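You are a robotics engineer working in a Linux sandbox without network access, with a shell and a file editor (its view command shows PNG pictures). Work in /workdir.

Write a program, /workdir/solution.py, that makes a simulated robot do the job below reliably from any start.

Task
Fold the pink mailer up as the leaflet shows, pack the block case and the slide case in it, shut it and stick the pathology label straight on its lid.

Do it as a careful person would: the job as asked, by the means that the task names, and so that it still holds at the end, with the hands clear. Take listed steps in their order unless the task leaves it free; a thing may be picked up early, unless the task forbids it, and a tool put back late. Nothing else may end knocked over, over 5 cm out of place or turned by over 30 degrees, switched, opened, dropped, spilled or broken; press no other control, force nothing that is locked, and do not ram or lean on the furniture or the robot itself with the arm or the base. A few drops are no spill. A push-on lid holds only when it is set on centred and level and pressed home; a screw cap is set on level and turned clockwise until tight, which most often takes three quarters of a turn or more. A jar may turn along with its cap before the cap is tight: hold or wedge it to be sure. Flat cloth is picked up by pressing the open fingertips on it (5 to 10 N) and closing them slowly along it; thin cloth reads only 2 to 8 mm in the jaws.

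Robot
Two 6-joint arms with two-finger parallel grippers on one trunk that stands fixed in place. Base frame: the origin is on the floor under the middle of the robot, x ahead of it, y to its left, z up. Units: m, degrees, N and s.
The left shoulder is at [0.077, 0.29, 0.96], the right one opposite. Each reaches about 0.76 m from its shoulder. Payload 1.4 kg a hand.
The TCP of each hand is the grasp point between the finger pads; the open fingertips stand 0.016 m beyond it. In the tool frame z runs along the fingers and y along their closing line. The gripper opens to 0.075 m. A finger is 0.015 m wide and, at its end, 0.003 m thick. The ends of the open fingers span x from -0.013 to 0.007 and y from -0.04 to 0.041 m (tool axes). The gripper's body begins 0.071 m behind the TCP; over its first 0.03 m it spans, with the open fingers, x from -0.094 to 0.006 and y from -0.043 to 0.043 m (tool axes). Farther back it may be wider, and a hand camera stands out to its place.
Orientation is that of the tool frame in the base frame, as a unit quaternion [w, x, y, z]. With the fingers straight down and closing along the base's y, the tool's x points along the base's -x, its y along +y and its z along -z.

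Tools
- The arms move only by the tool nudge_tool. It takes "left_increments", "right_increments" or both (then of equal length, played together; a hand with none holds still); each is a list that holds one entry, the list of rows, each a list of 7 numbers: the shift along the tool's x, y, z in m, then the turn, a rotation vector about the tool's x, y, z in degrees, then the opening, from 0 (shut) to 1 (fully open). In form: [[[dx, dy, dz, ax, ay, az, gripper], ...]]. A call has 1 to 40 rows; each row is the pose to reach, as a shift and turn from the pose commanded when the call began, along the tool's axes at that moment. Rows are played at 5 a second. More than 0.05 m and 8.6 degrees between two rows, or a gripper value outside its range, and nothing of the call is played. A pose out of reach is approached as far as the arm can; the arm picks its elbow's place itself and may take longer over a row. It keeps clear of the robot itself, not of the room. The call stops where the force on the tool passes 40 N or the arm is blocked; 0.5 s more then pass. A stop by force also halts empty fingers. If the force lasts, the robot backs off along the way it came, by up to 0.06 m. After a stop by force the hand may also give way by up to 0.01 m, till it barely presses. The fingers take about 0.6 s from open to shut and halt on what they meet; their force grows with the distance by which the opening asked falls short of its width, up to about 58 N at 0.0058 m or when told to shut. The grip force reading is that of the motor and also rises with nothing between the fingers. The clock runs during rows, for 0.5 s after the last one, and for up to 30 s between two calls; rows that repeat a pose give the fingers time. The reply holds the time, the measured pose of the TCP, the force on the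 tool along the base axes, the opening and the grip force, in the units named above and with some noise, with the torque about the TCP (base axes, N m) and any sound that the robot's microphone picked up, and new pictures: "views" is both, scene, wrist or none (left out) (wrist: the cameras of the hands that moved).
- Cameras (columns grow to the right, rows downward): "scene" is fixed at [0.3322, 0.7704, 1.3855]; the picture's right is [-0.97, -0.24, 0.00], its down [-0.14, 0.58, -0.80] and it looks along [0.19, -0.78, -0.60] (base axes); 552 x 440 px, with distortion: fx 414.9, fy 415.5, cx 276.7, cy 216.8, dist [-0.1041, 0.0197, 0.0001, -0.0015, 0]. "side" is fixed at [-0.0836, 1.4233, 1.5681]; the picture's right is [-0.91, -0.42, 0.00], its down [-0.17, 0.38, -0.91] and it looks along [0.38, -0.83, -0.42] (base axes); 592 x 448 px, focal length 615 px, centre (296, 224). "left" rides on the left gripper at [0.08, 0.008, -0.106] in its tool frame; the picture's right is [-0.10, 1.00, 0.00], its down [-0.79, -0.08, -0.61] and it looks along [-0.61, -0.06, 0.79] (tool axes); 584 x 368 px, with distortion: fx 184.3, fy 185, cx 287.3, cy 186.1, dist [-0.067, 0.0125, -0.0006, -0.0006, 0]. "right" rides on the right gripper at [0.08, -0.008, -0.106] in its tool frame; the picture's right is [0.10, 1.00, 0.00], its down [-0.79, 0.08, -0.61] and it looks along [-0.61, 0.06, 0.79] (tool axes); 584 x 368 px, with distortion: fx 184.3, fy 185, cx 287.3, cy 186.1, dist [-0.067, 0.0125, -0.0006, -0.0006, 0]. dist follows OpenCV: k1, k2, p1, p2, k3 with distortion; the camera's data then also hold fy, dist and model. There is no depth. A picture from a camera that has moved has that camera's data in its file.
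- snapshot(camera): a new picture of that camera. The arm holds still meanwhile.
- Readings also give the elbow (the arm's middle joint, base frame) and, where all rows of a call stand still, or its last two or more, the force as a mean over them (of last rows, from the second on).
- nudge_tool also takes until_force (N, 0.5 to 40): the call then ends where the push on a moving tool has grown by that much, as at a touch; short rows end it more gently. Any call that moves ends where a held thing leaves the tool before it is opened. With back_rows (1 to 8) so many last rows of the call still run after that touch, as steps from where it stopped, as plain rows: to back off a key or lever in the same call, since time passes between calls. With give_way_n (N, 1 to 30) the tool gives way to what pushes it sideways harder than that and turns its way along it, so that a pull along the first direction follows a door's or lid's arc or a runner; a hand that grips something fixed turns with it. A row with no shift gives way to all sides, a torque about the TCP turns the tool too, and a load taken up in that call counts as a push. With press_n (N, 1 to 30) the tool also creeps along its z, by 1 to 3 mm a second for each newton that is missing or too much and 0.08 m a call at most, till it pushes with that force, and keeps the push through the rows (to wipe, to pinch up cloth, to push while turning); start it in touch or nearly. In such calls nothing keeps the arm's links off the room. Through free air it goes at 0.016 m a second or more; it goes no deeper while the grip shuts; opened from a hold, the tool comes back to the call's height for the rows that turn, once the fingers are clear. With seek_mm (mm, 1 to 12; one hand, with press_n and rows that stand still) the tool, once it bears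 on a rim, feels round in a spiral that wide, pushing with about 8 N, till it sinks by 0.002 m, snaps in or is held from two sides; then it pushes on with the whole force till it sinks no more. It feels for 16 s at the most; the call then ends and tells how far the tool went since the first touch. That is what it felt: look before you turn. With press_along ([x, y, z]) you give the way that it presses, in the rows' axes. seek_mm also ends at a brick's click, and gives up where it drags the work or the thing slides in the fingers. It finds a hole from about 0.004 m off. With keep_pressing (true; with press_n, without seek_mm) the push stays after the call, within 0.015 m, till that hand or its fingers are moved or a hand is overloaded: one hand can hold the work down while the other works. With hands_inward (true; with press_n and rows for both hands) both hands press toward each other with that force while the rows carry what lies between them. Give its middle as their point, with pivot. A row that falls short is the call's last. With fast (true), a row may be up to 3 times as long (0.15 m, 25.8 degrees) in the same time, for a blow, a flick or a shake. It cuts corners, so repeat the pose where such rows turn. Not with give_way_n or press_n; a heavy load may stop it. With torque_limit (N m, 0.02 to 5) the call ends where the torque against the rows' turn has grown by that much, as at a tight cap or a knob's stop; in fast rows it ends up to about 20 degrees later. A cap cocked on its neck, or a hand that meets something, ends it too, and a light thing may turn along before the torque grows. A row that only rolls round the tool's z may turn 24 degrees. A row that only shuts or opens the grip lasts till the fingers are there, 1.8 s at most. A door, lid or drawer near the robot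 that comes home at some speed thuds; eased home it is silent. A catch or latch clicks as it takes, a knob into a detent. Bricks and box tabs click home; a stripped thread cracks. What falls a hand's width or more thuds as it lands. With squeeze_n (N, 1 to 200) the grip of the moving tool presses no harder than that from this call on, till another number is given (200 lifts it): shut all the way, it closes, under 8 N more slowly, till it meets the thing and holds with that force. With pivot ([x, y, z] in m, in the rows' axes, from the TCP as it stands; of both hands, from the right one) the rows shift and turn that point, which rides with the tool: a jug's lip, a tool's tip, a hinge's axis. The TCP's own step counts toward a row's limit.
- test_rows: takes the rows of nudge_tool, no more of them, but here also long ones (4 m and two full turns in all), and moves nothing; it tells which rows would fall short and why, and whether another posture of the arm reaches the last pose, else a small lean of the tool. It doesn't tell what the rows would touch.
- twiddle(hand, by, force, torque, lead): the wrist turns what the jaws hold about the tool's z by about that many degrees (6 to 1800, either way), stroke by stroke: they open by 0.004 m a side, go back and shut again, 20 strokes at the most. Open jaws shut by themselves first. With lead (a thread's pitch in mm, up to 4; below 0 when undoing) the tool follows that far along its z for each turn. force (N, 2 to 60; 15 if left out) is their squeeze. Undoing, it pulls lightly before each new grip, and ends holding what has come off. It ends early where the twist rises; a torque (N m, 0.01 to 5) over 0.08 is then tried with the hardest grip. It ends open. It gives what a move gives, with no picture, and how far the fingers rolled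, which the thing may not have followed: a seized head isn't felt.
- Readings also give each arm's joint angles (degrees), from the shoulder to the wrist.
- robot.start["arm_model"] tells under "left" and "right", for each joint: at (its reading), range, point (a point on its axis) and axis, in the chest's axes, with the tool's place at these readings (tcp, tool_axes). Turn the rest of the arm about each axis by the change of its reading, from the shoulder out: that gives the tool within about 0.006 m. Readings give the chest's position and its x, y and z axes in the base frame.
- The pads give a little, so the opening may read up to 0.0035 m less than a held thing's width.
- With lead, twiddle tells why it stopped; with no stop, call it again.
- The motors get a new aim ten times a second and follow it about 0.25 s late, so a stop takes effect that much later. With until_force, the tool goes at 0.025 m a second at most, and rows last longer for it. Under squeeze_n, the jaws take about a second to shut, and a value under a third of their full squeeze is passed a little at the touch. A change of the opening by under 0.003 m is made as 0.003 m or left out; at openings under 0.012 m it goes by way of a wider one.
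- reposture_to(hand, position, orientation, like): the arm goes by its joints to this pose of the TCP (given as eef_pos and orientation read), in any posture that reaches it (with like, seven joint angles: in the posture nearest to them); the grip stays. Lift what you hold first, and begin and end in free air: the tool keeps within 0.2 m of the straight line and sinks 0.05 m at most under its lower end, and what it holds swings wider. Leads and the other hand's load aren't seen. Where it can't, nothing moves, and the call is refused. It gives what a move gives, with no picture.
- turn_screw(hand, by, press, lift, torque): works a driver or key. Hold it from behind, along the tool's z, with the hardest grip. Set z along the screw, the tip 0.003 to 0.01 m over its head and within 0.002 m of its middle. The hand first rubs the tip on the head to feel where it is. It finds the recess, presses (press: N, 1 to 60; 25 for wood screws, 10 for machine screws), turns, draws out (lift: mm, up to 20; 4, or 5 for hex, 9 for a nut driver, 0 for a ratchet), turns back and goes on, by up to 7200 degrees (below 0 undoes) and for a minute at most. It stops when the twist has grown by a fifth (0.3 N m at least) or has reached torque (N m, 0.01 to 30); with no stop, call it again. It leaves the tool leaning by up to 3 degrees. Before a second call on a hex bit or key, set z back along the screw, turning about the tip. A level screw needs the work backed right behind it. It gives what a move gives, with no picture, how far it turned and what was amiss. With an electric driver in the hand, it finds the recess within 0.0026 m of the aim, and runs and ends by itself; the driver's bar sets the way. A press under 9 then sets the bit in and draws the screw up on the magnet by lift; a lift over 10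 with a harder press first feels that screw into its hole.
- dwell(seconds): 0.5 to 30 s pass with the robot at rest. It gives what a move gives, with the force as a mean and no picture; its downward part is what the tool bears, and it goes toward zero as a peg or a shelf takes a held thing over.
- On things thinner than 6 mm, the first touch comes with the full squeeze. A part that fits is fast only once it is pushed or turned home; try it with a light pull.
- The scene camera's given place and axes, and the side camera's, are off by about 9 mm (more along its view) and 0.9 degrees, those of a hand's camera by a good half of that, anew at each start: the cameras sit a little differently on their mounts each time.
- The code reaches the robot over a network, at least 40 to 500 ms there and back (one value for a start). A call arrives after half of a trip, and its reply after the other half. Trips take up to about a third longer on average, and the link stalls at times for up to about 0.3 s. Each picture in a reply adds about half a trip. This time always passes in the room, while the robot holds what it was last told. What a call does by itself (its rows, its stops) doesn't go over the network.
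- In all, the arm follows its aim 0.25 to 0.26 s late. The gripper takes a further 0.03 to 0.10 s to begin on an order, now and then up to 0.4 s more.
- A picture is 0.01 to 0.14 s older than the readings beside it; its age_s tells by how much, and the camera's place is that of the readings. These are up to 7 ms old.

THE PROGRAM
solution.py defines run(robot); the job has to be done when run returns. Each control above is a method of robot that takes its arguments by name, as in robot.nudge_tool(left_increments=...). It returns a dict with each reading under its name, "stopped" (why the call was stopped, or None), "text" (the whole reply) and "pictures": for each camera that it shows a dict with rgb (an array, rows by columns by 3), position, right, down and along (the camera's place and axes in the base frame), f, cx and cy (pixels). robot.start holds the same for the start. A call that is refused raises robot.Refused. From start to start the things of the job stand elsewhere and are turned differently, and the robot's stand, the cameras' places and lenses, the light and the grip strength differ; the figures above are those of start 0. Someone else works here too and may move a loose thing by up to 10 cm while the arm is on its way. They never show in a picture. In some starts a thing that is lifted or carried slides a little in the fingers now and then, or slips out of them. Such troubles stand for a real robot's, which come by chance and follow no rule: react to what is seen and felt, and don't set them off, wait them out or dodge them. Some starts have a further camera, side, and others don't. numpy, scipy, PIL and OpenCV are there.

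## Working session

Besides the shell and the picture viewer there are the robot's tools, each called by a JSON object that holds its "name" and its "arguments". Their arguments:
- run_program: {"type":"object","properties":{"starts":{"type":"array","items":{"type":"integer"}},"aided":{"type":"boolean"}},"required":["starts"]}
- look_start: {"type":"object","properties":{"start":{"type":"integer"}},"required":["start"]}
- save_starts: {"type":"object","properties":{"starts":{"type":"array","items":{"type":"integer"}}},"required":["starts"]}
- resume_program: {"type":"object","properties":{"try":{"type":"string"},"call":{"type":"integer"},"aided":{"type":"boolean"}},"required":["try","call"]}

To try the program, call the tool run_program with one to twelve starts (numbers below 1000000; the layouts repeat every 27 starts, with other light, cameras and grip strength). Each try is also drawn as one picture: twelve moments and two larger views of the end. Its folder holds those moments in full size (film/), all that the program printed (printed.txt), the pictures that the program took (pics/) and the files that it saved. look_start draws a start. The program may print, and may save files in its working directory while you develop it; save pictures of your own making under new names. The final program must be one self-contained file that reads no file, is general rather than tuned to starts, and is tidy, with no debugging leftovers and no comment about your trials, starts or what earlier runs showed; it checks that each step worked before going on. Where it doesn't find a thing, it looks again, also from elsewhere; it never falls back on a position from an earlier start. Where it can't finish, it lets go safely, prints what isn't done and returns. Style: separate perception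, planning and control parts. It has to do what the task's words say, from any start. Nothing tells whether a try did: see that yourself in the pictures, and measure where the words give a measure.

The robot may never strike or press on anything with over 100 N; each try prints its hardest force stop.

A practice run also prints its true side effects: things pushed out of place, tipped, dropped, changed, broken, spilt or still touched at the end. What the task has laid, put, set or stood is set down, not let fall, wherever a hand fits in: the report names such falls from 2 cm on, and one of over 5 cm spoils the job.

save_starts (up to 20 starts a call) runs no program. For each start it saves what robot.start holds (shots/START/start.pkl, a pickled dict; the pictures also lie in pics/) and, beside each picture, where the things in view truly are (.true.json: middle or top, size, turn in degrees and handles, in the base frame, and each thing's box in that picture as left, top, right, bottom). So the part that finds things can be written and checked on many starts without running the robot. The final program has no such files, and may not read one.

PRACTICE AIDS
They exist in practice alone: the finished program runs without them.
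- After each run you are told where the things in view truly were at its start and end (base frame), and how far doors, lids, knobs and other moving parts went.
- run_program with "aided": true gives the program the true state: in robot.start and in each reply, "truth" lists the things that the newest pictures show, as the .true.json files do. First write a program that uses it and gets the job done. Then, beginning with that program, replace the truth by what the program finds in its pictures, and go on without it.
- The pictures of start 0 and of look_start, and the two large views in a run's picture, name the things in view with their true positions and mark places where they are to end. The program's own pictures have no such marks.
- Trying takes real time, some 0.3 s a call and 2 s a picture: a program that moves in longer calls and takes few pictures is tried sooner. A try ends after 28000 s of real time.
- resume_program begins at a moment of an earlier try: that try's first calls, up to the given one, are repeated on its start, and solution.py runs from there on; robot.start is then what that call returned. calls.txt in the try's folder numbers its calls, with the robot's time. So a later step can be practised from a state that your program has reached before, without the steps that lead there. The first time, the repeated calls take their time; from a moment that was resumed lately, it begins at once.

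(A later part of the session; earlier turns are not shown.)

```bash
cd /workdir && wc -l src/*.py && cat src/g_job.py
```

```text
   203 src/a_geom.py
   139 src/b_kin.py
   191 src/c_ctl.py
   527 src/d_see.py
   358 src/e_plan.py
   279 src/f_skills.py
   601 src/g_job.py
   150 src/h.py
  2448 total
# ----------------------------------------------------------------------------------------------
# The job
# ----------------------------------------------------------------------------------------------


class Job(Skills):
    def __init__(self, robot):
        super().__init__(robot)
        self.done = set()
        self.tries = Counter()

    def is_placed(self, shift=16, swing=5):
        place, target = place_of(self.mailer), working_place(self.table, self.mailer)
        room, best = working_room(self.table, self.mailer, [place, target])
        return np.linalg.norm((place - target)[:2]) < shift and abs(wrap(place[2] - SQUARE)) < swing and room >= min(0, best - 6)

    def slide(self, force=4.0):
        """Drag the blank toward its working place under the shut fingers of both hands."""
        for hand, arm in self.arms.items():
            if arm.force.any():
                self.let_up(hand)
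        start = self.mailer.place
        stop = next_stop(self.table, self.mailer, working_place(self.table, self.mailer))
        end, rows = self.planner.stroke(self.table, self.mailer, stop)
        self.make_way('left', rows[0]['left'])
        for hand, tool in rows[0].items():
            self.travel(hand, shifted(tool, 25 * Z), 0.0)
        if not self.glance() or max(apart(start, self.mailer.place)) > 12:
            return self.look('left')
        self.arms.move(**{hand: [Way(tool, step=7), Way(force=-force * Z, rows=2)] for hand, tool in rows[0].items()})
        for hand in HANDS:
            self.eyes.note_touch(hand)
        self.arms.move(**{hand: [Way(after[hand], force=force * (0.6 * unit((after[hand] - before[hand])[:3, 3]) - Z), rows=1)
                                 for before, after in zip(rows, rows[1:])] for hand in HANDS})
        self.arms.move(**{hand: [Way(arm.tool, force=-force * Z, rows=1), Way(force=NO_FORCE, rows=2),
                                 Way(shifted(arm.tool, 45 * Z))] for hand, arm in self.arms.items()})
        self.mailer = Mailer(end, self.mailer.angles)
        if not self.glance():
            self.look('left')

    def start_ear(self, hand, wall):
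        """Bend a flat ear up from the table, far enough for a finger to get behind it later."""
        sign, name, (flip, angle) = SIDES[hand], f'{hand} {wall} ear', (1, 60) if wall == 'back' else (-1, 44)
        swings = [Swing(self.mailer, name, (128.3 * sign, 76 * flip), aim(back, -sign * tilt), LIFT_GAP, (-25 * sign, 40 * flip))
                  for back, tilt in LIFT_LEANS]
        swing = self.hold_floor(OTHER[hand], 28, {swing: swing.catching(6, angle) for swing in swings})
        self.rise(hand, self.catch(hand, swing, 6, angle), 22)
        self.look(hand, {name: 18})

    def start_front(self, hand='left'):
        """Get a finger under the front wall where its bent ear leaves a gap, and bend the wall up."""
        sign = SIDES[hand]
        swing = Swing(self.mailer, 'front', (103 * sign, -111.5), aim(15, 0, 90 * sign), 70.0, (60 * sign, 22))
        self.hold_floor(OTHER[hand], 28, {swing: swing.catching(6, 62, f'{hand} front ear')})
        self.rise(hand, self.catch(hand, swing, 5.5, 62), 30)
        self.look(hand, {'front': 25})

    def push_front(self, angle, seconds, hand='left'):
        sign = SIDES[hand]
        swings = [Swing(self.mailer, 'front', (60 * sign, -114.5), aim(back, -10 * sign, 90 * sign)) for back in (15, 5)]
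        self.push_over(hand, swings, partial(self.hold_floor, OTHER[hand], 28), 15, angle, seconds)

    def front_ear_scene(self, hand, wall, angle, lean, spin, gap=0.0, slant=0):
        sign, name = SIDES[hand], f'{hand} front ear'
        mailer = self.mailer.folded({'front': wall, name: angle})
        way = self.pinch_way(mailer, name, ((109 + slant / 3) * sign, slant / 5 - 99),
                             aim(lean, 0, sign * (spin - 90)) @ turn(Y, -slant))
        return Scene(way._replace(gap=gap), mailer, (name, 'front'))

    def straighten_ear(self, hand):
        """Pinch a bent front ear and bend it back, or it would jam on the side wall's blank."""
        wall, ear = self.mailer.angles['front'], self.mailer.angles[f'{hand} front ear']
        scene = partial(self.front_ear_scene, hand)
        lean, flip = self.hold_floor(OTHER[hand], 28, {
            (lean, flip): [scene(wall, ear, lean, ear + flip, 36), scene(88, -26, 2, flip - 26)]
            for lean, flip in product(np.clip(90 - wall, 0, (30, 22)), (180, 0))})
        around = scene(wall, ear, lean, ear + flip, 36).way
        self.travel(hand, backed_off(around.tool, 35), around.gap, then=[
            around, scene(90 - lean, ear, lean, ear + flip, 10).way._replace(rows=4), Way(gap=0.0, rows=1), Way(rows=1)])
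        bent = scene(88, -26, 2, flip - 26).way
        self.arms.move(**{hand: [scene(88, ear / 2, 2, ear / 2 + flip).way._replace(force=self.turned(3 * Y)),
                                 bent._replace(force=self.turned(2 * Y))]})
        self.rise(hand, [Way(shifted(bent.tool, self.turned(-15 * Y)), 45.0, NO_FORCE, rows=3)], 40)
        self.look(hand, {'front': max(wall, 48), f'{hand} front ear': -3})

    def set_front_ear(self, hand):
        """Pinch an ear of the standing front wall and turn it in, far enough for it to stay square."""
        start = self.mailer.angles[f'{hand} front ear']

        def scene(slant, angle, spin=None, gap=0.0):
            return self.front_ear_scene(hand, 86 - slant / 3, angle, 4 + slant / 3, spin or angle, gap, slant)

        slant, spin = self.hold_floor(OTHER[hand], 16, {
            (slant, spin): [scene(slant, 162), scene(slant, start, spin, 36), scene(slant, 90), scene(slant, 130)]
            for slant, spin in product((0, 10, 20), np.maximum(start, (30, 45)))}, enough=8)
        around = scene(slant, start, spin, 38).way
        self.travel(hand, backed_off(around.tool, 35), around.gap, then=[
            around, *(scene(slant, start + share * (spin - start), spin, 17 * (1 - share)).way._replace(rows=2)
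                      for share in (0, 0.5, 1)), Way(rows=1)])
        self.arms.move(**{hand: [scene(slant, angle).way for angle in np.linspace(spin, 162, 10)[1:]]})
        self.arms.wait(5)
        ways = [scene(slant, angle).way for angle in np.linspace(162, 92, 6)[1:]]
        self.rise(hand, [*ways, Way(gap=22.0, rows=1), Way(rows=1)], 35)
        self.look(hand, {f'{hand} front ear': 94})

    def set_back_ear(self, hand):
        """Fold an ear of the lying back wall over, far enough for it to stay square."""
        sign = SIDES[hand]
        swings = [Swing(self.mailer, f'{hand} back ear', (128.3 * sign, 80), aim(back, -sign * inward, sign * spin))
                  for back, inward, spin in ((15, 15, 0), (15, 25, 0), (30, 25, 45), (35, 30, 90))]
        self.push_over(hand, swings, partial(self.hold_floor, OTHER[hand], 20), 13, 166, 3)

    def raise_back(self, hand='left'):
        """Pinch a back ear and turn the back wall up by it, as far as the wrist allows.

        Returns whether the wall stands; the hand then keeps hold of it."""
        sign, name = SIDES[hand], f'{hand} back ear'
        start, ear = self.mailer.angles['back'], self.mailer.angles[name]

        def scene(wall, lean, gap=0.0):
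            swung = np.interp(wall, (start, start + 30), (ear, 76)) if start > 15 else ear
            mailer = self.mailer.folded({'back': wall, name: swung})
            rotation = turn(X, wall) @ aim(lean - start, sign * (swung - 90))
            force = -np.interp(wall, (0, 50, 85), (3, 7, 11)) * Z
            way = self.pinch_way(mailer, name, (113 * sign, 91), rotation, NO_FORCE if gap else force)
            return Scene(way._replace(gap=gap), mailer, (name,))

        if not self.arms[OTHER[hand]].force.any() or start < 15:
            works = {None: [scene(86, start - 30)]}
            if self.mailer.angles[f'{OTHER[hand]} outer'] > 14:
                self.hold_wall(OTHER[hand], works)
            else:
                self.hold_down(OTHER[hand], [(-102 * sign, 10)], 24, works, (15, 25))
        lean, end = self.planner.choose(
            [(lean, min(86, start + 64 - lean)) for lean in (-14, -8, -3, 2, 8, 14, 20)],
            lambda lean, end: self.planner.trial(hand, (scene(start, lean, 30), scene(end, lean))), enough=11)
        around, arm = scene(start, lean, 30).way, self.arms[hand]
        if arm.gap == 30:
            self.arms.move(**{hand: [around]})
        else:
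            self.travel(hand, shifted(around.tool, self.turned((0, -30, 35))), around.gap, then=[around])
        self.arms.settle(hand)
        self.arms.move(**{hand: [Way(gap=0.0, rows=1), Way(rows=1)]})
        self.arms.move(**{hand: [scene(wall, lean).way for wall in np.linspace(start, end, 9)]})
        if end < 86:
            self.arms.wait(3)
            self.arms.move(**{hand: [*(scene(wall, lean).way for wall in np.linspace(end, rest_angle(end), 4)),
                                     Way(force=NO_FORCE, rows=1), Way(gap=30.0, rows=1), Way(rows=1)]})
        self.mailer = scene(end if end >= 86 else rest_angle(end), lean).mailer
        return end >= 86

    def start_side(self, hand):
        """Bend a side wall up from the table while the other hand holds the box."""
        sign, holder = SIDES[hand], apply(inverse(self.mailer.place) @ self.arms[OTHER[hand]].goal, TIP)
        swings = [(Swing(self.mailer, f'{hand} outer', (215 * sign, -10), aim(back, -sign * tilt), LIFT_GAP, holder[:2]),)
                  for back, tilt in LIFT_LEANS]
        swing, = self.planner.choose(swings, lambda swing: self.planner.trial(hand, swing.catching(5, 54, f'{hand} inner')))
        self.rise(hand, self.catch(hand, swing, 4.5, 54))
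        self.look(hand, {swing.name: 18, f'{hand} top': 3})

    def roll_over(self, hand):
        """Raise a side wall and roll its inner half down over the ears, between the two fingers.

        Returns whether it went all the way."""
        sign, arm = SIDES[hand], self.arms[hand]
        outer, top, inner = (f'{hand} {part}' for part in ('outer', 'top', 'inner'))
        start, bent = min(self.mailer.angles[outer], 90), min(self.mailer.angles[top] + self.mailer.angles[inner], 140)

        def scene(wall, over, lean, load=1.0):
            mailer = self.mailer.folded({outer: wall, top: over / 2, inner: over / 2})
            frames, early, straddling = mailer.frames(), wall + over < 75, over > 64
            tilt = np.interp(over, (45, 65, 85, 105, 125), (15, 25, 20, 10, 0))
            gap = np.interp(over, (65, 85, 105, 125, 145, 162, 178), (64, 60, 53, 43, 31, 20, 10))
            gap = gap if straddling else np.interp(wall + over, (45, 125), (10, 62))
            rotation = aim(lean * np.interp(wall, (30, 80), (0.3, 1)), -sign * (tilt + 0.8 * (90 - wall) * straddling))
            point = apply(frames[inner], (sign * (215 if early else 198), -6, -1.25))
            tool = reaching(self.turned(rotation), point, np.array([7, sign * (gap / 2 + 1.25), -1 if early else 16]))
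            push = frames[outer][:3, 2] * (wall - start) / 50 if straddling and wall < 90 else frames[inner][:3, 2]
            force = load * crease_moment(top) / (48 if straddling or wall >= 90 else 115) * push
            return Scene(Way(tool, gap, force, 8), mailer, (outer, top, inner, f'{hand} front ear', f'{hand} back ear'))

        path = [(start, bent)] + [(wall, max(bent, over)) for wall, over in ((32, 16), (45, 22), (62, 28), (78, 36), (90, 45))
                                  if wall > min(start + 5, 89)]
        rolling = [(90, over) for over in (65, 85, 105, 125, 145, 162, 178) if over > bent]

        def behind(lean, back):
            way, mailer, touched = scene(start, bent, lean)
            tool = backed_off(shifted(way.tool, self.turned((sign * (6 if 64 < bent < 140 else 13), 0, 0))), back)
            return Scene(Way(tool, way.gap, NO_FORCE, 10), mailer, touched)

        lean, = self.planner.choose([(30,), (26,), (36,), (20,), (42,)], lambda lean: self.planner.trial(
            hand, [*(scene(*point, lean) for point in (path + rolling)[::-1]), behind(lean, 35)]), enough=8)
        self.travel(hand, *behind(lean, 35).way[:2], then=[behind(lean, 0).way, scene(start, bent, lean, 0.3).way])
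        for part in (path[1:], rolling[:-4], rolling[-4:-2], rolling[-2:]):
            self.arms.move(**{hand: [Way(), *(scene(*point, lean).way for point in part)]})
            if arm.tool[2, 3] - arm.goal[2, 3] > 20:
                return False
        return True

    def lock_side(self, hand, clicks):
        """Squeeze a rolled wall lightly near its foot and slide the pads down it, until its tab clicks into the slot."""
        arm, floor = self.arms[hand], self.mailer.place[2, 3]
        top = shifted(arm.tool, (floor + 24 - apply(arm.tool, TIP)[2]) * Z)
        down, squeeze = unit(top[:3, 2] - Z), 12
        for _ in range(4):
            if self.arms.clicks > clicks or arm.width < 4:
                break
            self.arms.move(**{hand: [Way(arm.tool, force=NO_FORCE, rows=2), Way(gap=16.0, rows=1), Way(top, step=8)]})
            self.arms.jaws(hand, 0.0, 3, squeeze_n=squeeze)
            grip = arm.grip
            for depth in (3, 8, 13, 19) if grip < 28 else ():
                if self.arms.clicks > clicks or apply(arm.tool, TIP)[2] < floor + 8 or np.linalg.norm(arm.felt) > 33:
                    break
                self.arms.move(**{hand: [Way(shifted(top, depth * down), force=min(1.3 * grip, 30) * down, rows=3)]})
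            squeeze = float(np.clip(squeeze + 0.6 * (21 - grip), 8, 22))
        self.arms.move(options={'squeeze_n': 200}, **{hand: [Way(arm.tool, 0.0, -16 * Z, rows=3)]})

    def press_side(self, hand):
        """Press on the top of a rolled wall whose tab has entered the slot without locking."""
        sign = SIDES[hand]
        creases = {f'{hand} outer': 90, f'{hand} top': 80, f'{hand} inner': 100}
        self.mailer = self.mailer.folded(creases)
        tools = [(self.mailer.place @ reaching(aim(back, -sign * inward, spin), (80.5 * sign, -5, RIM)),)
                 for back, inward, spin in product((10, 20), (10, 20), (90 * sign, 0))]
        tool, = self.planner.choose(tools, lambda tool: self.planner.trial(hand, [Scene(Way(tool, 0.0, -16 * Z), self.mailer, (*creases,))]))
        self.travel(hand, shifted(tool, 20 * Z), 0.0, then=[Way(tool, step=6), Way(force=-16 * Z, rows=5), Way(rows=2)])
        self.let_up(hand)

    def close_side(self, hand):
        """Make a side wall while the other hand holds the box.

        Without a click, the wall counts as locked only if it stays shut by itself again and again."""
        creases, clicks, stayed = [f'{hand} {part}' for part in ('outer', 'top', 'inner')], self.arms.clicks, 0
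        for _ in range(10):
            if self.mailer.point(creases[2], 215 * SIDES[hand], 0)[2] - self.mailer.place[2, 3] < 18 and self.mailer.angles[creases[0]] < 45:
< truncated lines 246-359 >
... rest) / (end - rest), 0, 1)
            mailer = self.mailer.folded({'tuck': angle, 'lid': self.mailer.angles['lid'] - 9 * strain})
            frame = mailer.frames()['tuck']
            along = -sign * cos(slant) * X - sin(slant) * Y
            edge = sign * sin(slant) * X - cos(slant) * Y
            tool = reaching(np.column_stack([edge, np.cross(along, edge), along]), (54 * sign, 240, HALF_CARD), PAD)
            return Scene(Way(frame @ tool, gap, self.turned(3.3 * strain * Y), 8), mailer, ('tuck',))

        slant, end = self.hold_wall(OTHER[hand], {
            (slant, end): [scene(end, slant, end), scene(start, slant, end, gap=30)]
            for end, slant in product((88, 80, 72), (12, 22))})
        around = scene(start, slant, end, gap=30).way
        self.travel(hand, backed_off(around.tool, 45), around.gap, then=[around])
        self.arms.settle(hand)
        self.arms.move(**{hand: [Way(gap=0.0, rows=1), Way(rows=1)]})
        self.arms.move(**{hand: [scene(angle, slant, end).way for angle in np.linspace(start, end, 8)[1:]]})
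        self.arms.wait(3)
        rest = rest_angle(end) + 4
        ways = [scene(angle, slant, end, rest).way for angle in np.linspace(end, rest, 4)[1:]]
        self.arms.move(hold=0, **{hand: [*ways, Way(gap=24.0, rows=1), Way(rows=1), Way(backed_off(ways[-1].tool, 45))]})
        self.look(hand, {'tuck': rest})

    def set_wing(self, hand):
        sign = SIDES[hand]
        if self.arms[hand].force.any():
            self.let_go(hand, 26, 45 * Z)
        swings = [Swing(self.mailer, f'{hand} wing', (126.5 * sign, 168), turn(Z, sign * heading) @ aim(pitch, 0, spin * sign), sway=8)
                  for heading, pitch, spin in product((50, 40), (60, 50, 70), (90, 0))]
        self.push_over(hand, swings, partial(self.hold_wall, OTHER[hand]), 16, 164, 4)

    def lid_scene(self, rotation, lid, tuck, distance, gap, force):
        """One fingertip on the tuck flap, so far from its crease, or else the other one on the lid."""
        mailer = self.mailer.folded({'lid': lid, 'tuck': tuck})
        point = mailer.point('tuck' if distance > 0 else 'lid', 0, 214 + distance, 0)
        tool = reaching(self.turned(rotation), point, np.array([7, -np.sign(distance * rotation[1, 1]) * gap / 2, 19]))
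        return Scene(Way(tool, gap, self.turned(force), 7), mailer, ('tuck', 'lid', 'front'))

    def tuck_in(self, hand, rotation, fork=42.0):
        """Fold the tuck flap against the wings with the front fingertip, push the open jaws over the
        wedge that flap and lid then make, and lead the flap in behind the front wall."""
        arm, start, rest = self.arms[hand], self.mailer.angles['lid'], self.mailer.angles['tuck']

        def folding(lid, tuck, distance, load):
            force = turn(X, lid + min(tuck / 2 - 45, 6)) @ (0, 0, -load)
            return self.lid_scene(rotation, lid, tuck, distance, np.interp(tuck, (85, 105), (66, 48)), force).way

        def leading(lid):
            pitch = max(lid - 40, 0)
            depth = fork * cos(lid - pitch) / sin(115) - 2.5
            return self.lid_scene(turn(X, pitch) @ rotation, lid, 115, depth, fork, turn(X, lid) @ (0, -2, -7)).way

        if start > 38:
            raise Failure('the lid is too far down for the tuck flap to pass the front wall')
        first, wedged = folding(start, rest, 48, 0), max(start, 0) + 16
        self.approach(hand, shifted(first.tool, self.turned((0, -6, 22))), first.gap)
        path = [folding(wedged - lid, max(rest + 4, tuck), distance, load) for lid, tuck, distance, load in (
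            (12, 52, 50, 1), (8, 60, 52, 2.5), (6, 70, 53, 4), (5, 81, 52, 4), (4, 92, 49, 4), (3, 104, 46, 4.5), (2, 115, 44, 4.5))]
        self.follow(hand, [first, *path, leading(wedged), leading(wedged + 6)])
        self.look(OTHER[hand], {'lid': wedged + 6, 'tuck': 115})
        if self.mailer.angles['tuck'] < 100:
            raise Failure('the tuck flap has slipped from the finger')
        self.follow(hand, [leading(lid) for lid in np.linspace(wedged + 13, 68, 6)], Z)
        drift = (apply(arm.tool, TIP) - apply(arm.goal, TIP)) * (1, 1, 0)
        self.mailer = Mailer(shifted(self.mailer.place, drift), self.mailer.angles)

    def shut_lid(self, hand):
        """Tuck the flap in and press the lid home with the rear fingertip."""
        sign, arm, start = SIDES[hand], self.arms[hand], self.mailer.angles['lid']

        def pressing(rotation, lid, pitch, gap, force):
            return self.lid_scene(turn(X, pitch) @ rotation, lid, 95, -38, gap, -force * Z)

        self.withdraw()
        rotation, = self.planner.choose([(aim(0, -sign * inward, 90 * sign),) for inward in (25, 35, 15, 45)], lambda rotation: (
            self.planner.trial(hand, [self.lid_scene(rotation, start, 25, 60, 66, NO_FORCE), pressing(rotation, 68, 28, 42, 7)])))
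        presses = [(75, 5, 66, 4), (83, 8, 68, 5), (90, 10, 68, 8), (90, 10, 68, 15)]
        if start > 59 and self.mailer.angles['tuck'] > 80:
            first = pressing(rotation, start, 5, 66, 0).way
            self.travel(hand, shifted(first.tool, 25 * Z), first.gap, then=[first])
        else:
            self.tuck_in(hand, rotation)
            presses = [(69, 16, 43, 4), (71, 4, 50, 4), *presses]
        for point in presses:
            self.arms.move(**{hand: [pressing(rotation, *point).way]})
            if apply(arm.tool, TIP)[2] < self.mailer.place[2, 3] + RIM - 18:
                raise Failure('the finger has slipped off the lid')
        self.arms.wait(8)
        self.let_up(hand)
        self.rise(hand, [], 40)
        self.look(hand, {'lid': 91, 'tuck': 89})

    def take_label(self, hand='right'):
        """Pinch the label's overhanging end and peel it off the feeder."""
        hold = reaching(aim(60, 0, 90), (0, 13 - SIZES['label'][1] / 2, 0))
        label = self.hover('label', lambda place: place @ shifted(backed_off(hold, 45), 20 * Z), 30.0)
        self.planner.obstacles.pop('label', None)
        around = label @ shifted(hold, (0, -2, -4))
        self.arms.move(**{hand: [Way(backed_off(around, 35), step=10), Way(around, step=8)]})
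        self.arms.settle(hand)
        self.arms.move(**{hand: [Way(label @ hold, rows=2)]})
        self.arms.jaws(hand, 0.0, 3)
        self.arms.move(**{hand: [Way(label @ shifted(hold, (0, -back, up)), step=6)
                                 for back, up in ((2, 12), (12, 30), (35, 55), (50, 80))]})
        if fit_thing(self.eyes.take(hand), 'label', label).support < CLEARLY + 0.1:
            self.done.add('label taken')

    def on_lid(self, rotation, y, z=0, with_point=TIP):
        """The pose that brings a point of the tool over the middle line of the label's place."""
        return self.mailer.place @ reaching(rotation, np.r_[PLACES['label'], RIM] + (0, y, z), with_point)

    def presser(self, hand, beside):
        """A way to hold the fingers that press on the label."""
        def trial(rotation):
            yield self.planner.room(Stance(self.arms[hand], self.on_lid(rotation, 12), 0.0, -6 * Z), self.mailer, beside, ('lid',))

        return self.planner.choose([(aim(back, inward, -spin),) for back, inward, spin in
                                    product((0, -12, 12), (35, 45, 25), (0, 45, 90))], trial)[0]

    def lay_label(self, hand='right'):
        """Set the label's far end on the lid, roll the rest down, and let go while the other hand presses it."""
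        other, pitch, free, half = OTHER[hand], 55, 74, SIZES['label'][1] / 2
        droop = 90 - pitch + 6

        def held(slope, gap=0.0):
            reach, rotation = free * np.interp(slope, (0, droop), (0.985, 1)), aim(pitch, 0, 90)
            return self.on_lid(rotation, half - reach * cos(slope), reach * sin(slope), TIP - np.sign(rotation[2, 1]) * gap / 2 * Y)

        self.travel(hand, shifted(held(droop), 55 * Z), 0.0)
        if not self.glance():
            self.look(other)
        self.arms.move(**{hand: [Way(shifted(held(droop), 55 * Z), step=8), Way(shifted(held(droop), 22 * Z), step=8)]})
        self.arms.settle(hand)
        hanging = shifted(self.on_lid(turn(X, -droop), half, 0, half * Y), self.arms[hand].tool[:3, 3] - held(droop)[:3, 3])
        seen = self.find_label(other, hanging, 8)
        wanted, found = (flat_pose(*apply(place, half * Y)[:2], yaw_of(place), 0) for place in (hanging, seen))
        correction = wanted @ inverse(found)
        rotation = self.presser(other, Stance(self.arms[hand], held(3)))
        self.arms.move(**{hand: [Way(shifted(correction @ held(droop), 10 * Z), step=6)]})
        self.arms.settle(hand)
        self.done.add('label laid')
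        self.arms.move(**{hand: [Way(correction @ held(slope), step=4) for slope in (droop, droop - 8, 25, 18, 12, 7, 3)]})
        self.travel(other, self.on_lid(rotation, 22, 25), 0.0, then=[Way(self.on_lid(rotation, 22), step=7), Way(force=-6 * Z, rows=2)])
        self.arms.move(**{hand: [Way(correction @ held(3, 12), 12.0, rows=3)] + [
            Way(shifted(correction @ held(3, 12), self.turned(shift)), step=step)
            for shift, step in (((0, -20, 0), 4), ((0, -40, 20), 6), ((90, -40, 40), 20))]})
        self.let_up(other)

    def press_label(self, hand='left'):
        """Dab the label down from end to end, and see how it lies."""
        self.park(OTHER[hand])
        rotation = self.presser(hand, None)
        self.approach(hand, self.on_lid(rotation, 34, 30), 0.0)
        for y in (34, 17, 0, -17, -34):
            self.arms.move(**{hand: [Way(self.on_lid(rotation, y, 16)), Way(self.on_lid(rotation, y), step=6), Way(force=-6 * Z, rows=2),
                                     Way(rows=2), Way(force=NO_FORCE, rows=1), Way(self.on_lid(rotation, y, 22))]})
        self.look(hand)
        wanted = self.on_lid(np.eye(3), 0, 0, np.zeros(3))
        offset, slant = apart(self.find_label(hand, wanted, 1), wanted)
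        self.done.add('label pressed')
        if offset > 15 or slant > 7:
            print(f'The label lies {offset:.0f} mm and {slant:.0f} degrees off its place.')

    def find_label(self, hand, place, tilt):
        """The label's pose near an expected one."""
        for _ in self.visit(hand, [viewpoint(facing(hand, *view), place[:3, 3], 240) for view in
                                   ((0, 30, 90), (-10, 40, 90), (0, 45, 45), (10, 20, 90))]):
            seen = fit_thing(self.eyes.take(hand), 'label', place, tilt)
            if seen.support > CLEARLY:
                return seen.place
        raise Failure('the label is not where it should be')

    def steps(self):
        """The steps that are still needed, in order: what each does, how, and the creases that it moves."""
        angles, done = self.mailer.angles, self.done
        if 'right side' not in done:
            if angles['back'] < 10 and not self.is_placed():
                yield 'sliding the blank into place', self.slide, []
            if len(self.eyes.series) < 2:
                yield 'studying the blank', self.study, []
            for name in SIZES:
                if name not in self.things:
                    yield f'finding the {name}', partial(self.spot, name), []
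            if angles['front'] < 70:
                if angles['front'] < 16:
                    if angles['left front ear'] < 9:
                        yield 'bending a front ear up', partial(self.start_ear, 'left', 'front'), ['left front ear']
                    yield 'bending the front wall up', self.start_front, ['front']
                for hand in HANDS:
                    if angles[f'{hand} front ear'] > 6:
                        if angles['front'] < 36:
                            yield 'raising the front wall', partial(self.push_front, 92, 1), ['front']
                        yield f'straightening the {hand} front ear', partial(self.straighten_ear, hand), ['front', f'{hand} front ear']
                yield 'folding the front wall', partial(self.push_front, 150, 6), ['front']
            for hand in HANDS:
                front, back = f'{hand} front ear', f'{hand} back ear'
                if angles[front] < 78:
                    yield f'folding the {front}', partial(self.set_front_ear, hand), [front]
                if angles[back] < 10:
                    yield f'bending the {back} up', partial(self.start_ear, hand, 'back'), [back]
                if angles[back] < 72:
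                    yield f'folding the {back}', partial(self.set_back_ear, hand), [back]
            yield 'making the back and right walls', self.close_right, ['back', 'right outer', 'right top', 'right inner']
        if 'left side' not in done:
            yield 'making the left wall', self.close_left, ['left outer', 'left top', 'left inner']
        if angles['lid'] < 40 and not self.is_placed(35, 10):
            yield 'sliding the box into place', self.shift_box, []
        for name in CASES:
            if name not in done:
                yield f'packing the {name}', partial(self.pack, name), []
        if angles['lid'] < 84:
            if angles['tuck'] < 30:
                yield 'folding the tuck flap', self.start_tuck, ['tuck']
            for hand in SIDES:
                if angles[f'{hand} wing'] < 84:
                    yield f'folding the {hand} wing', partial(self.set_wing, hand), [f'{hand} wing']
            yield 'shutting the lid', partial(self.shut_lid, HANDS[self.tries['shutting the lid'] % 2]), ['lid', 'tuck']
        for result, name, action in (('label taken', 'peeling the label off', self.take_label),
                                     ('label laid', 'laying the label on the lid', self.lay_label),
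                                     ('label pressed', 'pressing the label down', self.press_label)):
            if result not in done:
                yield name, action, []

    def attempt(self, action, creases):
        """Do a step; if it goes wrong, let go and see how things stand."""
        try:
            for hand, arm in self.arms.items():
                if arm.adrift and not arm.force.any():
                    self.park(hand)
            action()
            self.planner.caution = 0
        except Failure:
            self.planner.caution += 7
            self.withdraw()
            self.look('left', {name: self.mailer.angles[name] for name in creases})

    def work(self):
        self.survey()
        while step := next(self.steps(), None):
            name, action, creases = step
            self.tries[name] += 1
            if self.tries[name] > (14 if action == self.slide else 6):
                raise Failure(f'{name} did not work')
            self.attempt(action, creases)


def run(robot):
    job = Job(robot)
    try:
        job.work()
    except (Failure, robot.Refused) as failure:
        left = [name for name, _, _ in job.steps()] if job.table else ['everything']
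        print(f'Stopped: {failure}. Not done: {", ".join(left)}.')
    job.withdraw()
```

```bash
cd /workdir && sed -n 240,362p src/g_job.py
```

```text
                self.press_side(hand)
            elif self.roll_over(hand):
                self.lock_side(hand, clicks)
            if self.arms.clicks > clicks or stayed == 4:
                break
            self.let_go(hand, STROKE)
            self.look(hand, dict(zip(creases, (50, 50, 20))))
        else:
            raise Failure(f'the {hand} side wall does not lock')
        self.done.add(f'{hand} side')
        self.mailer = self.mailer.folded({**dict(zip(creases, (90, 86, 94))), 'front': 89, 'back': 88,
                                          f'{hand} front ear': 90, f'{hand} back ear': 90})

    def close_right(self):
        """Hold the back wall up with the left hand while the right side is rolled over its ear."""
        if not any(self.raise_back() for _ in range(3)):
            raise Failure('the back wall does not come up')
        self.let_go('right', self.arms['right'].gap + 26 * (self.mailer.angles['right outer'] > 14))
        self.look('right', {'back': 86})
        if self.mailer.angles['back'] < 75:
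            raise Failure('the back wall has slipped')
        self.close_side('right')
        self.let_go('left', 18, self.turned((-10, -25, 50)))
        self.look('left')

    def close_left(self):
        if not self.arms['right'].force.any():
            self.hold_wall('right', {None: []})
        self.close_side('left')
        for hand in HANDS:
            self.let_go(hand, 24, -80 * self.arms[hand].goal[:3, 2])
        self.look('left', {'left outer': 90, 'right outer': 90})

    def shift_box(self, hand='left'):
        """Slide the box by its front wall to where both hands reach all around it."""
        arm, target = self.arms[hand], flat_pose(*working_place(self.table, self.mailer), self.mailer.place[2, 3])
        self.hold_wall(hand, {None: []})
        end = target @ inverse(self.mailer.place) @ arm.goal
        self.make_way(hand, end)
        self.arms.move(**{hand: [Way(force=-1 * Z, rows=2), Way(end, step=12)]})
        self.mailer = Mailer(target, self.mailer.angles)
        self.let_go(hand, 26, 45 * Z)
        self.look(hand)

    def pack(self, name, hand='right'):
        """Take a case by its long sides and set it down on the box's floor."""
        arm, opening = self.arms[hand], SIZES[name][1] + 18

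        def home():
            return self.mailer.place @ pose(turn(Z, -90), (*PLACES[name], CARD))

        def grip(tilt, lean):
            return reaching(turn(Z, 90) @ aim(lean, tilt), (9, 0, 13.5), PAD)

        def best_grip(case, rise=0):
            def trial(*option):
                for (place, gap), height in product(((foot, opening), (home(), opening - 6)), (0, 50)):
                    yield self.planner.room(Stance(arm, shifted(place @ grip(*option), height * Z), gap), self.mailer, None, ())

            foot = base_of(name, case)
            self.planner.obstacles.pop(name, None)
            return shifted(foot @ grip(*self.planner.choose(product((0, 5, 10), (34, 30, 38)), trial, enough=8)), rise * Z)

        self.park(OTHER[hand])
        if name not in self.things and self.is_packed(hand, name):
            return self.done.add(name)
        case = self.hover(name, partial(best_grip, rise=45), STROKE)
        self.arms.move(**{hand: [Way(best_grip(case, 36), opening, step=10), Way(rows=1), Way(best_grip(case), step=10)]})
        self.arms.settle(hand)
        self.arms.jaws(hand, 0.0, 3, squeeze_n=25)
        width, held = arm.width, inverse(arm.tool) @ case
        del self.things[name]
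        try:
            self.check_hold(hand, name)
            self.arms.move(hold=0, **{hand: [Way(shifted(arm.tool, 50 * Z), step=14)]})
            self.check_hold(hand, name)
            target = home() @ inverse(base_of(name, case)) @ case @ inverse(held)
            self.travel(hand, shifted(target, self.turned((0, -25, 90))), 0.0, load=apply(held, block_cloud(SIZES[name])))
            self.glance()
            self.check_hold(hand, name)
            seen = fit_thing(self.eyes.take(hand), name, arm.tool @ held)
            target = home() @ inverse(base_of(name, seen.place if seen.support > CLEARLY else arm.tool @ held)) @ arm.tool
            self.arms.move(**{hand: [Way(shifted(target, 70 * Z), step=12), Way(shifted(target, 10 * Z), step=12)]})
            self.check_hold(hand, name)
            self.arms.move(**{hand: [Way(target, step=5), Way(force=-2 * Z, rows=2)]})
        except Failure:
            if arm.width > 12:
                self.travel(hand, shifted(case @ inverse(held), 30 * Z), 0.0, then=[Way(case @ inverse(held), step=6)])
            raise
        finally:
            self.arms.jaws(hand, width + 12, 3, squeeze_n=200)
            self.arms.move(hold=0, **{hand: [Way(force=NO_FORCE, rows=1), Way(shifted(arm.goal, self.turned((0, -12, 85))), step=14)]})
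        if self.is_packed(hand, name):
            self.done.add(name)

    def check_hold(self, hand, name):
        if self.arms[hand].width < 12:
            raise Failure(f'the {name} is not in the hand')

    def is_packed(self, hand, name):
        floor = self.mailer.point('floor', *PLACES[name], CARD)
        views = [viewpoint(facing(hand, *view), floor, 290) for view in TOP_VIEWS]
        return any(lies_in(*self.eyes.take(hand), name, self.mailer) for _ in self.visit(hand, views))

    def start_tuck(self, hand='right'):
        """Pinch the tuck flap from the side and fold it, though not so far that it loses its spring."""
        sign, start = SIDES[hand], self.mailer.angles['tuck']

        def scene(angle, slant, end, rest=start, gap=0.0):
            strain = np.clip((angle - rest) / (end - rest), 0, 1)
            mailer = self.mailer.folded({'tuck': angle, 'lid': self.mailer.angles['lid'] - 9 * strain})
            frame = mailer.frames()['tuck']
            along = -sign * cos(slant) * X - sin(slant) * Y
            edge = sign * sin(slant) * X - cos(slant) * Y
            tool = reaching(np.column_stack([edge, np.cross(along, edge), along]), (54 * sign, 240, HALF_CARD), PAD)
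            return Scene(Way(frame @ tool, gap, self.turned(3.3 * strain * Y), 8), mailer, ('tuck',))

        slant, end = self.hold_wall(OTHER[hand], {
            (slant, end): [scene(end, slant, end), scene(start, slant, end, gap=30)]
            for end, slant in product((88, 80, 72), (12, 22))})
        around = scene(start, slant, end, gap=30).way
        self.travel(hand, backed_off(around.tool, 45), around.gap, then=[around])
        self.arms.settle(hand)
```

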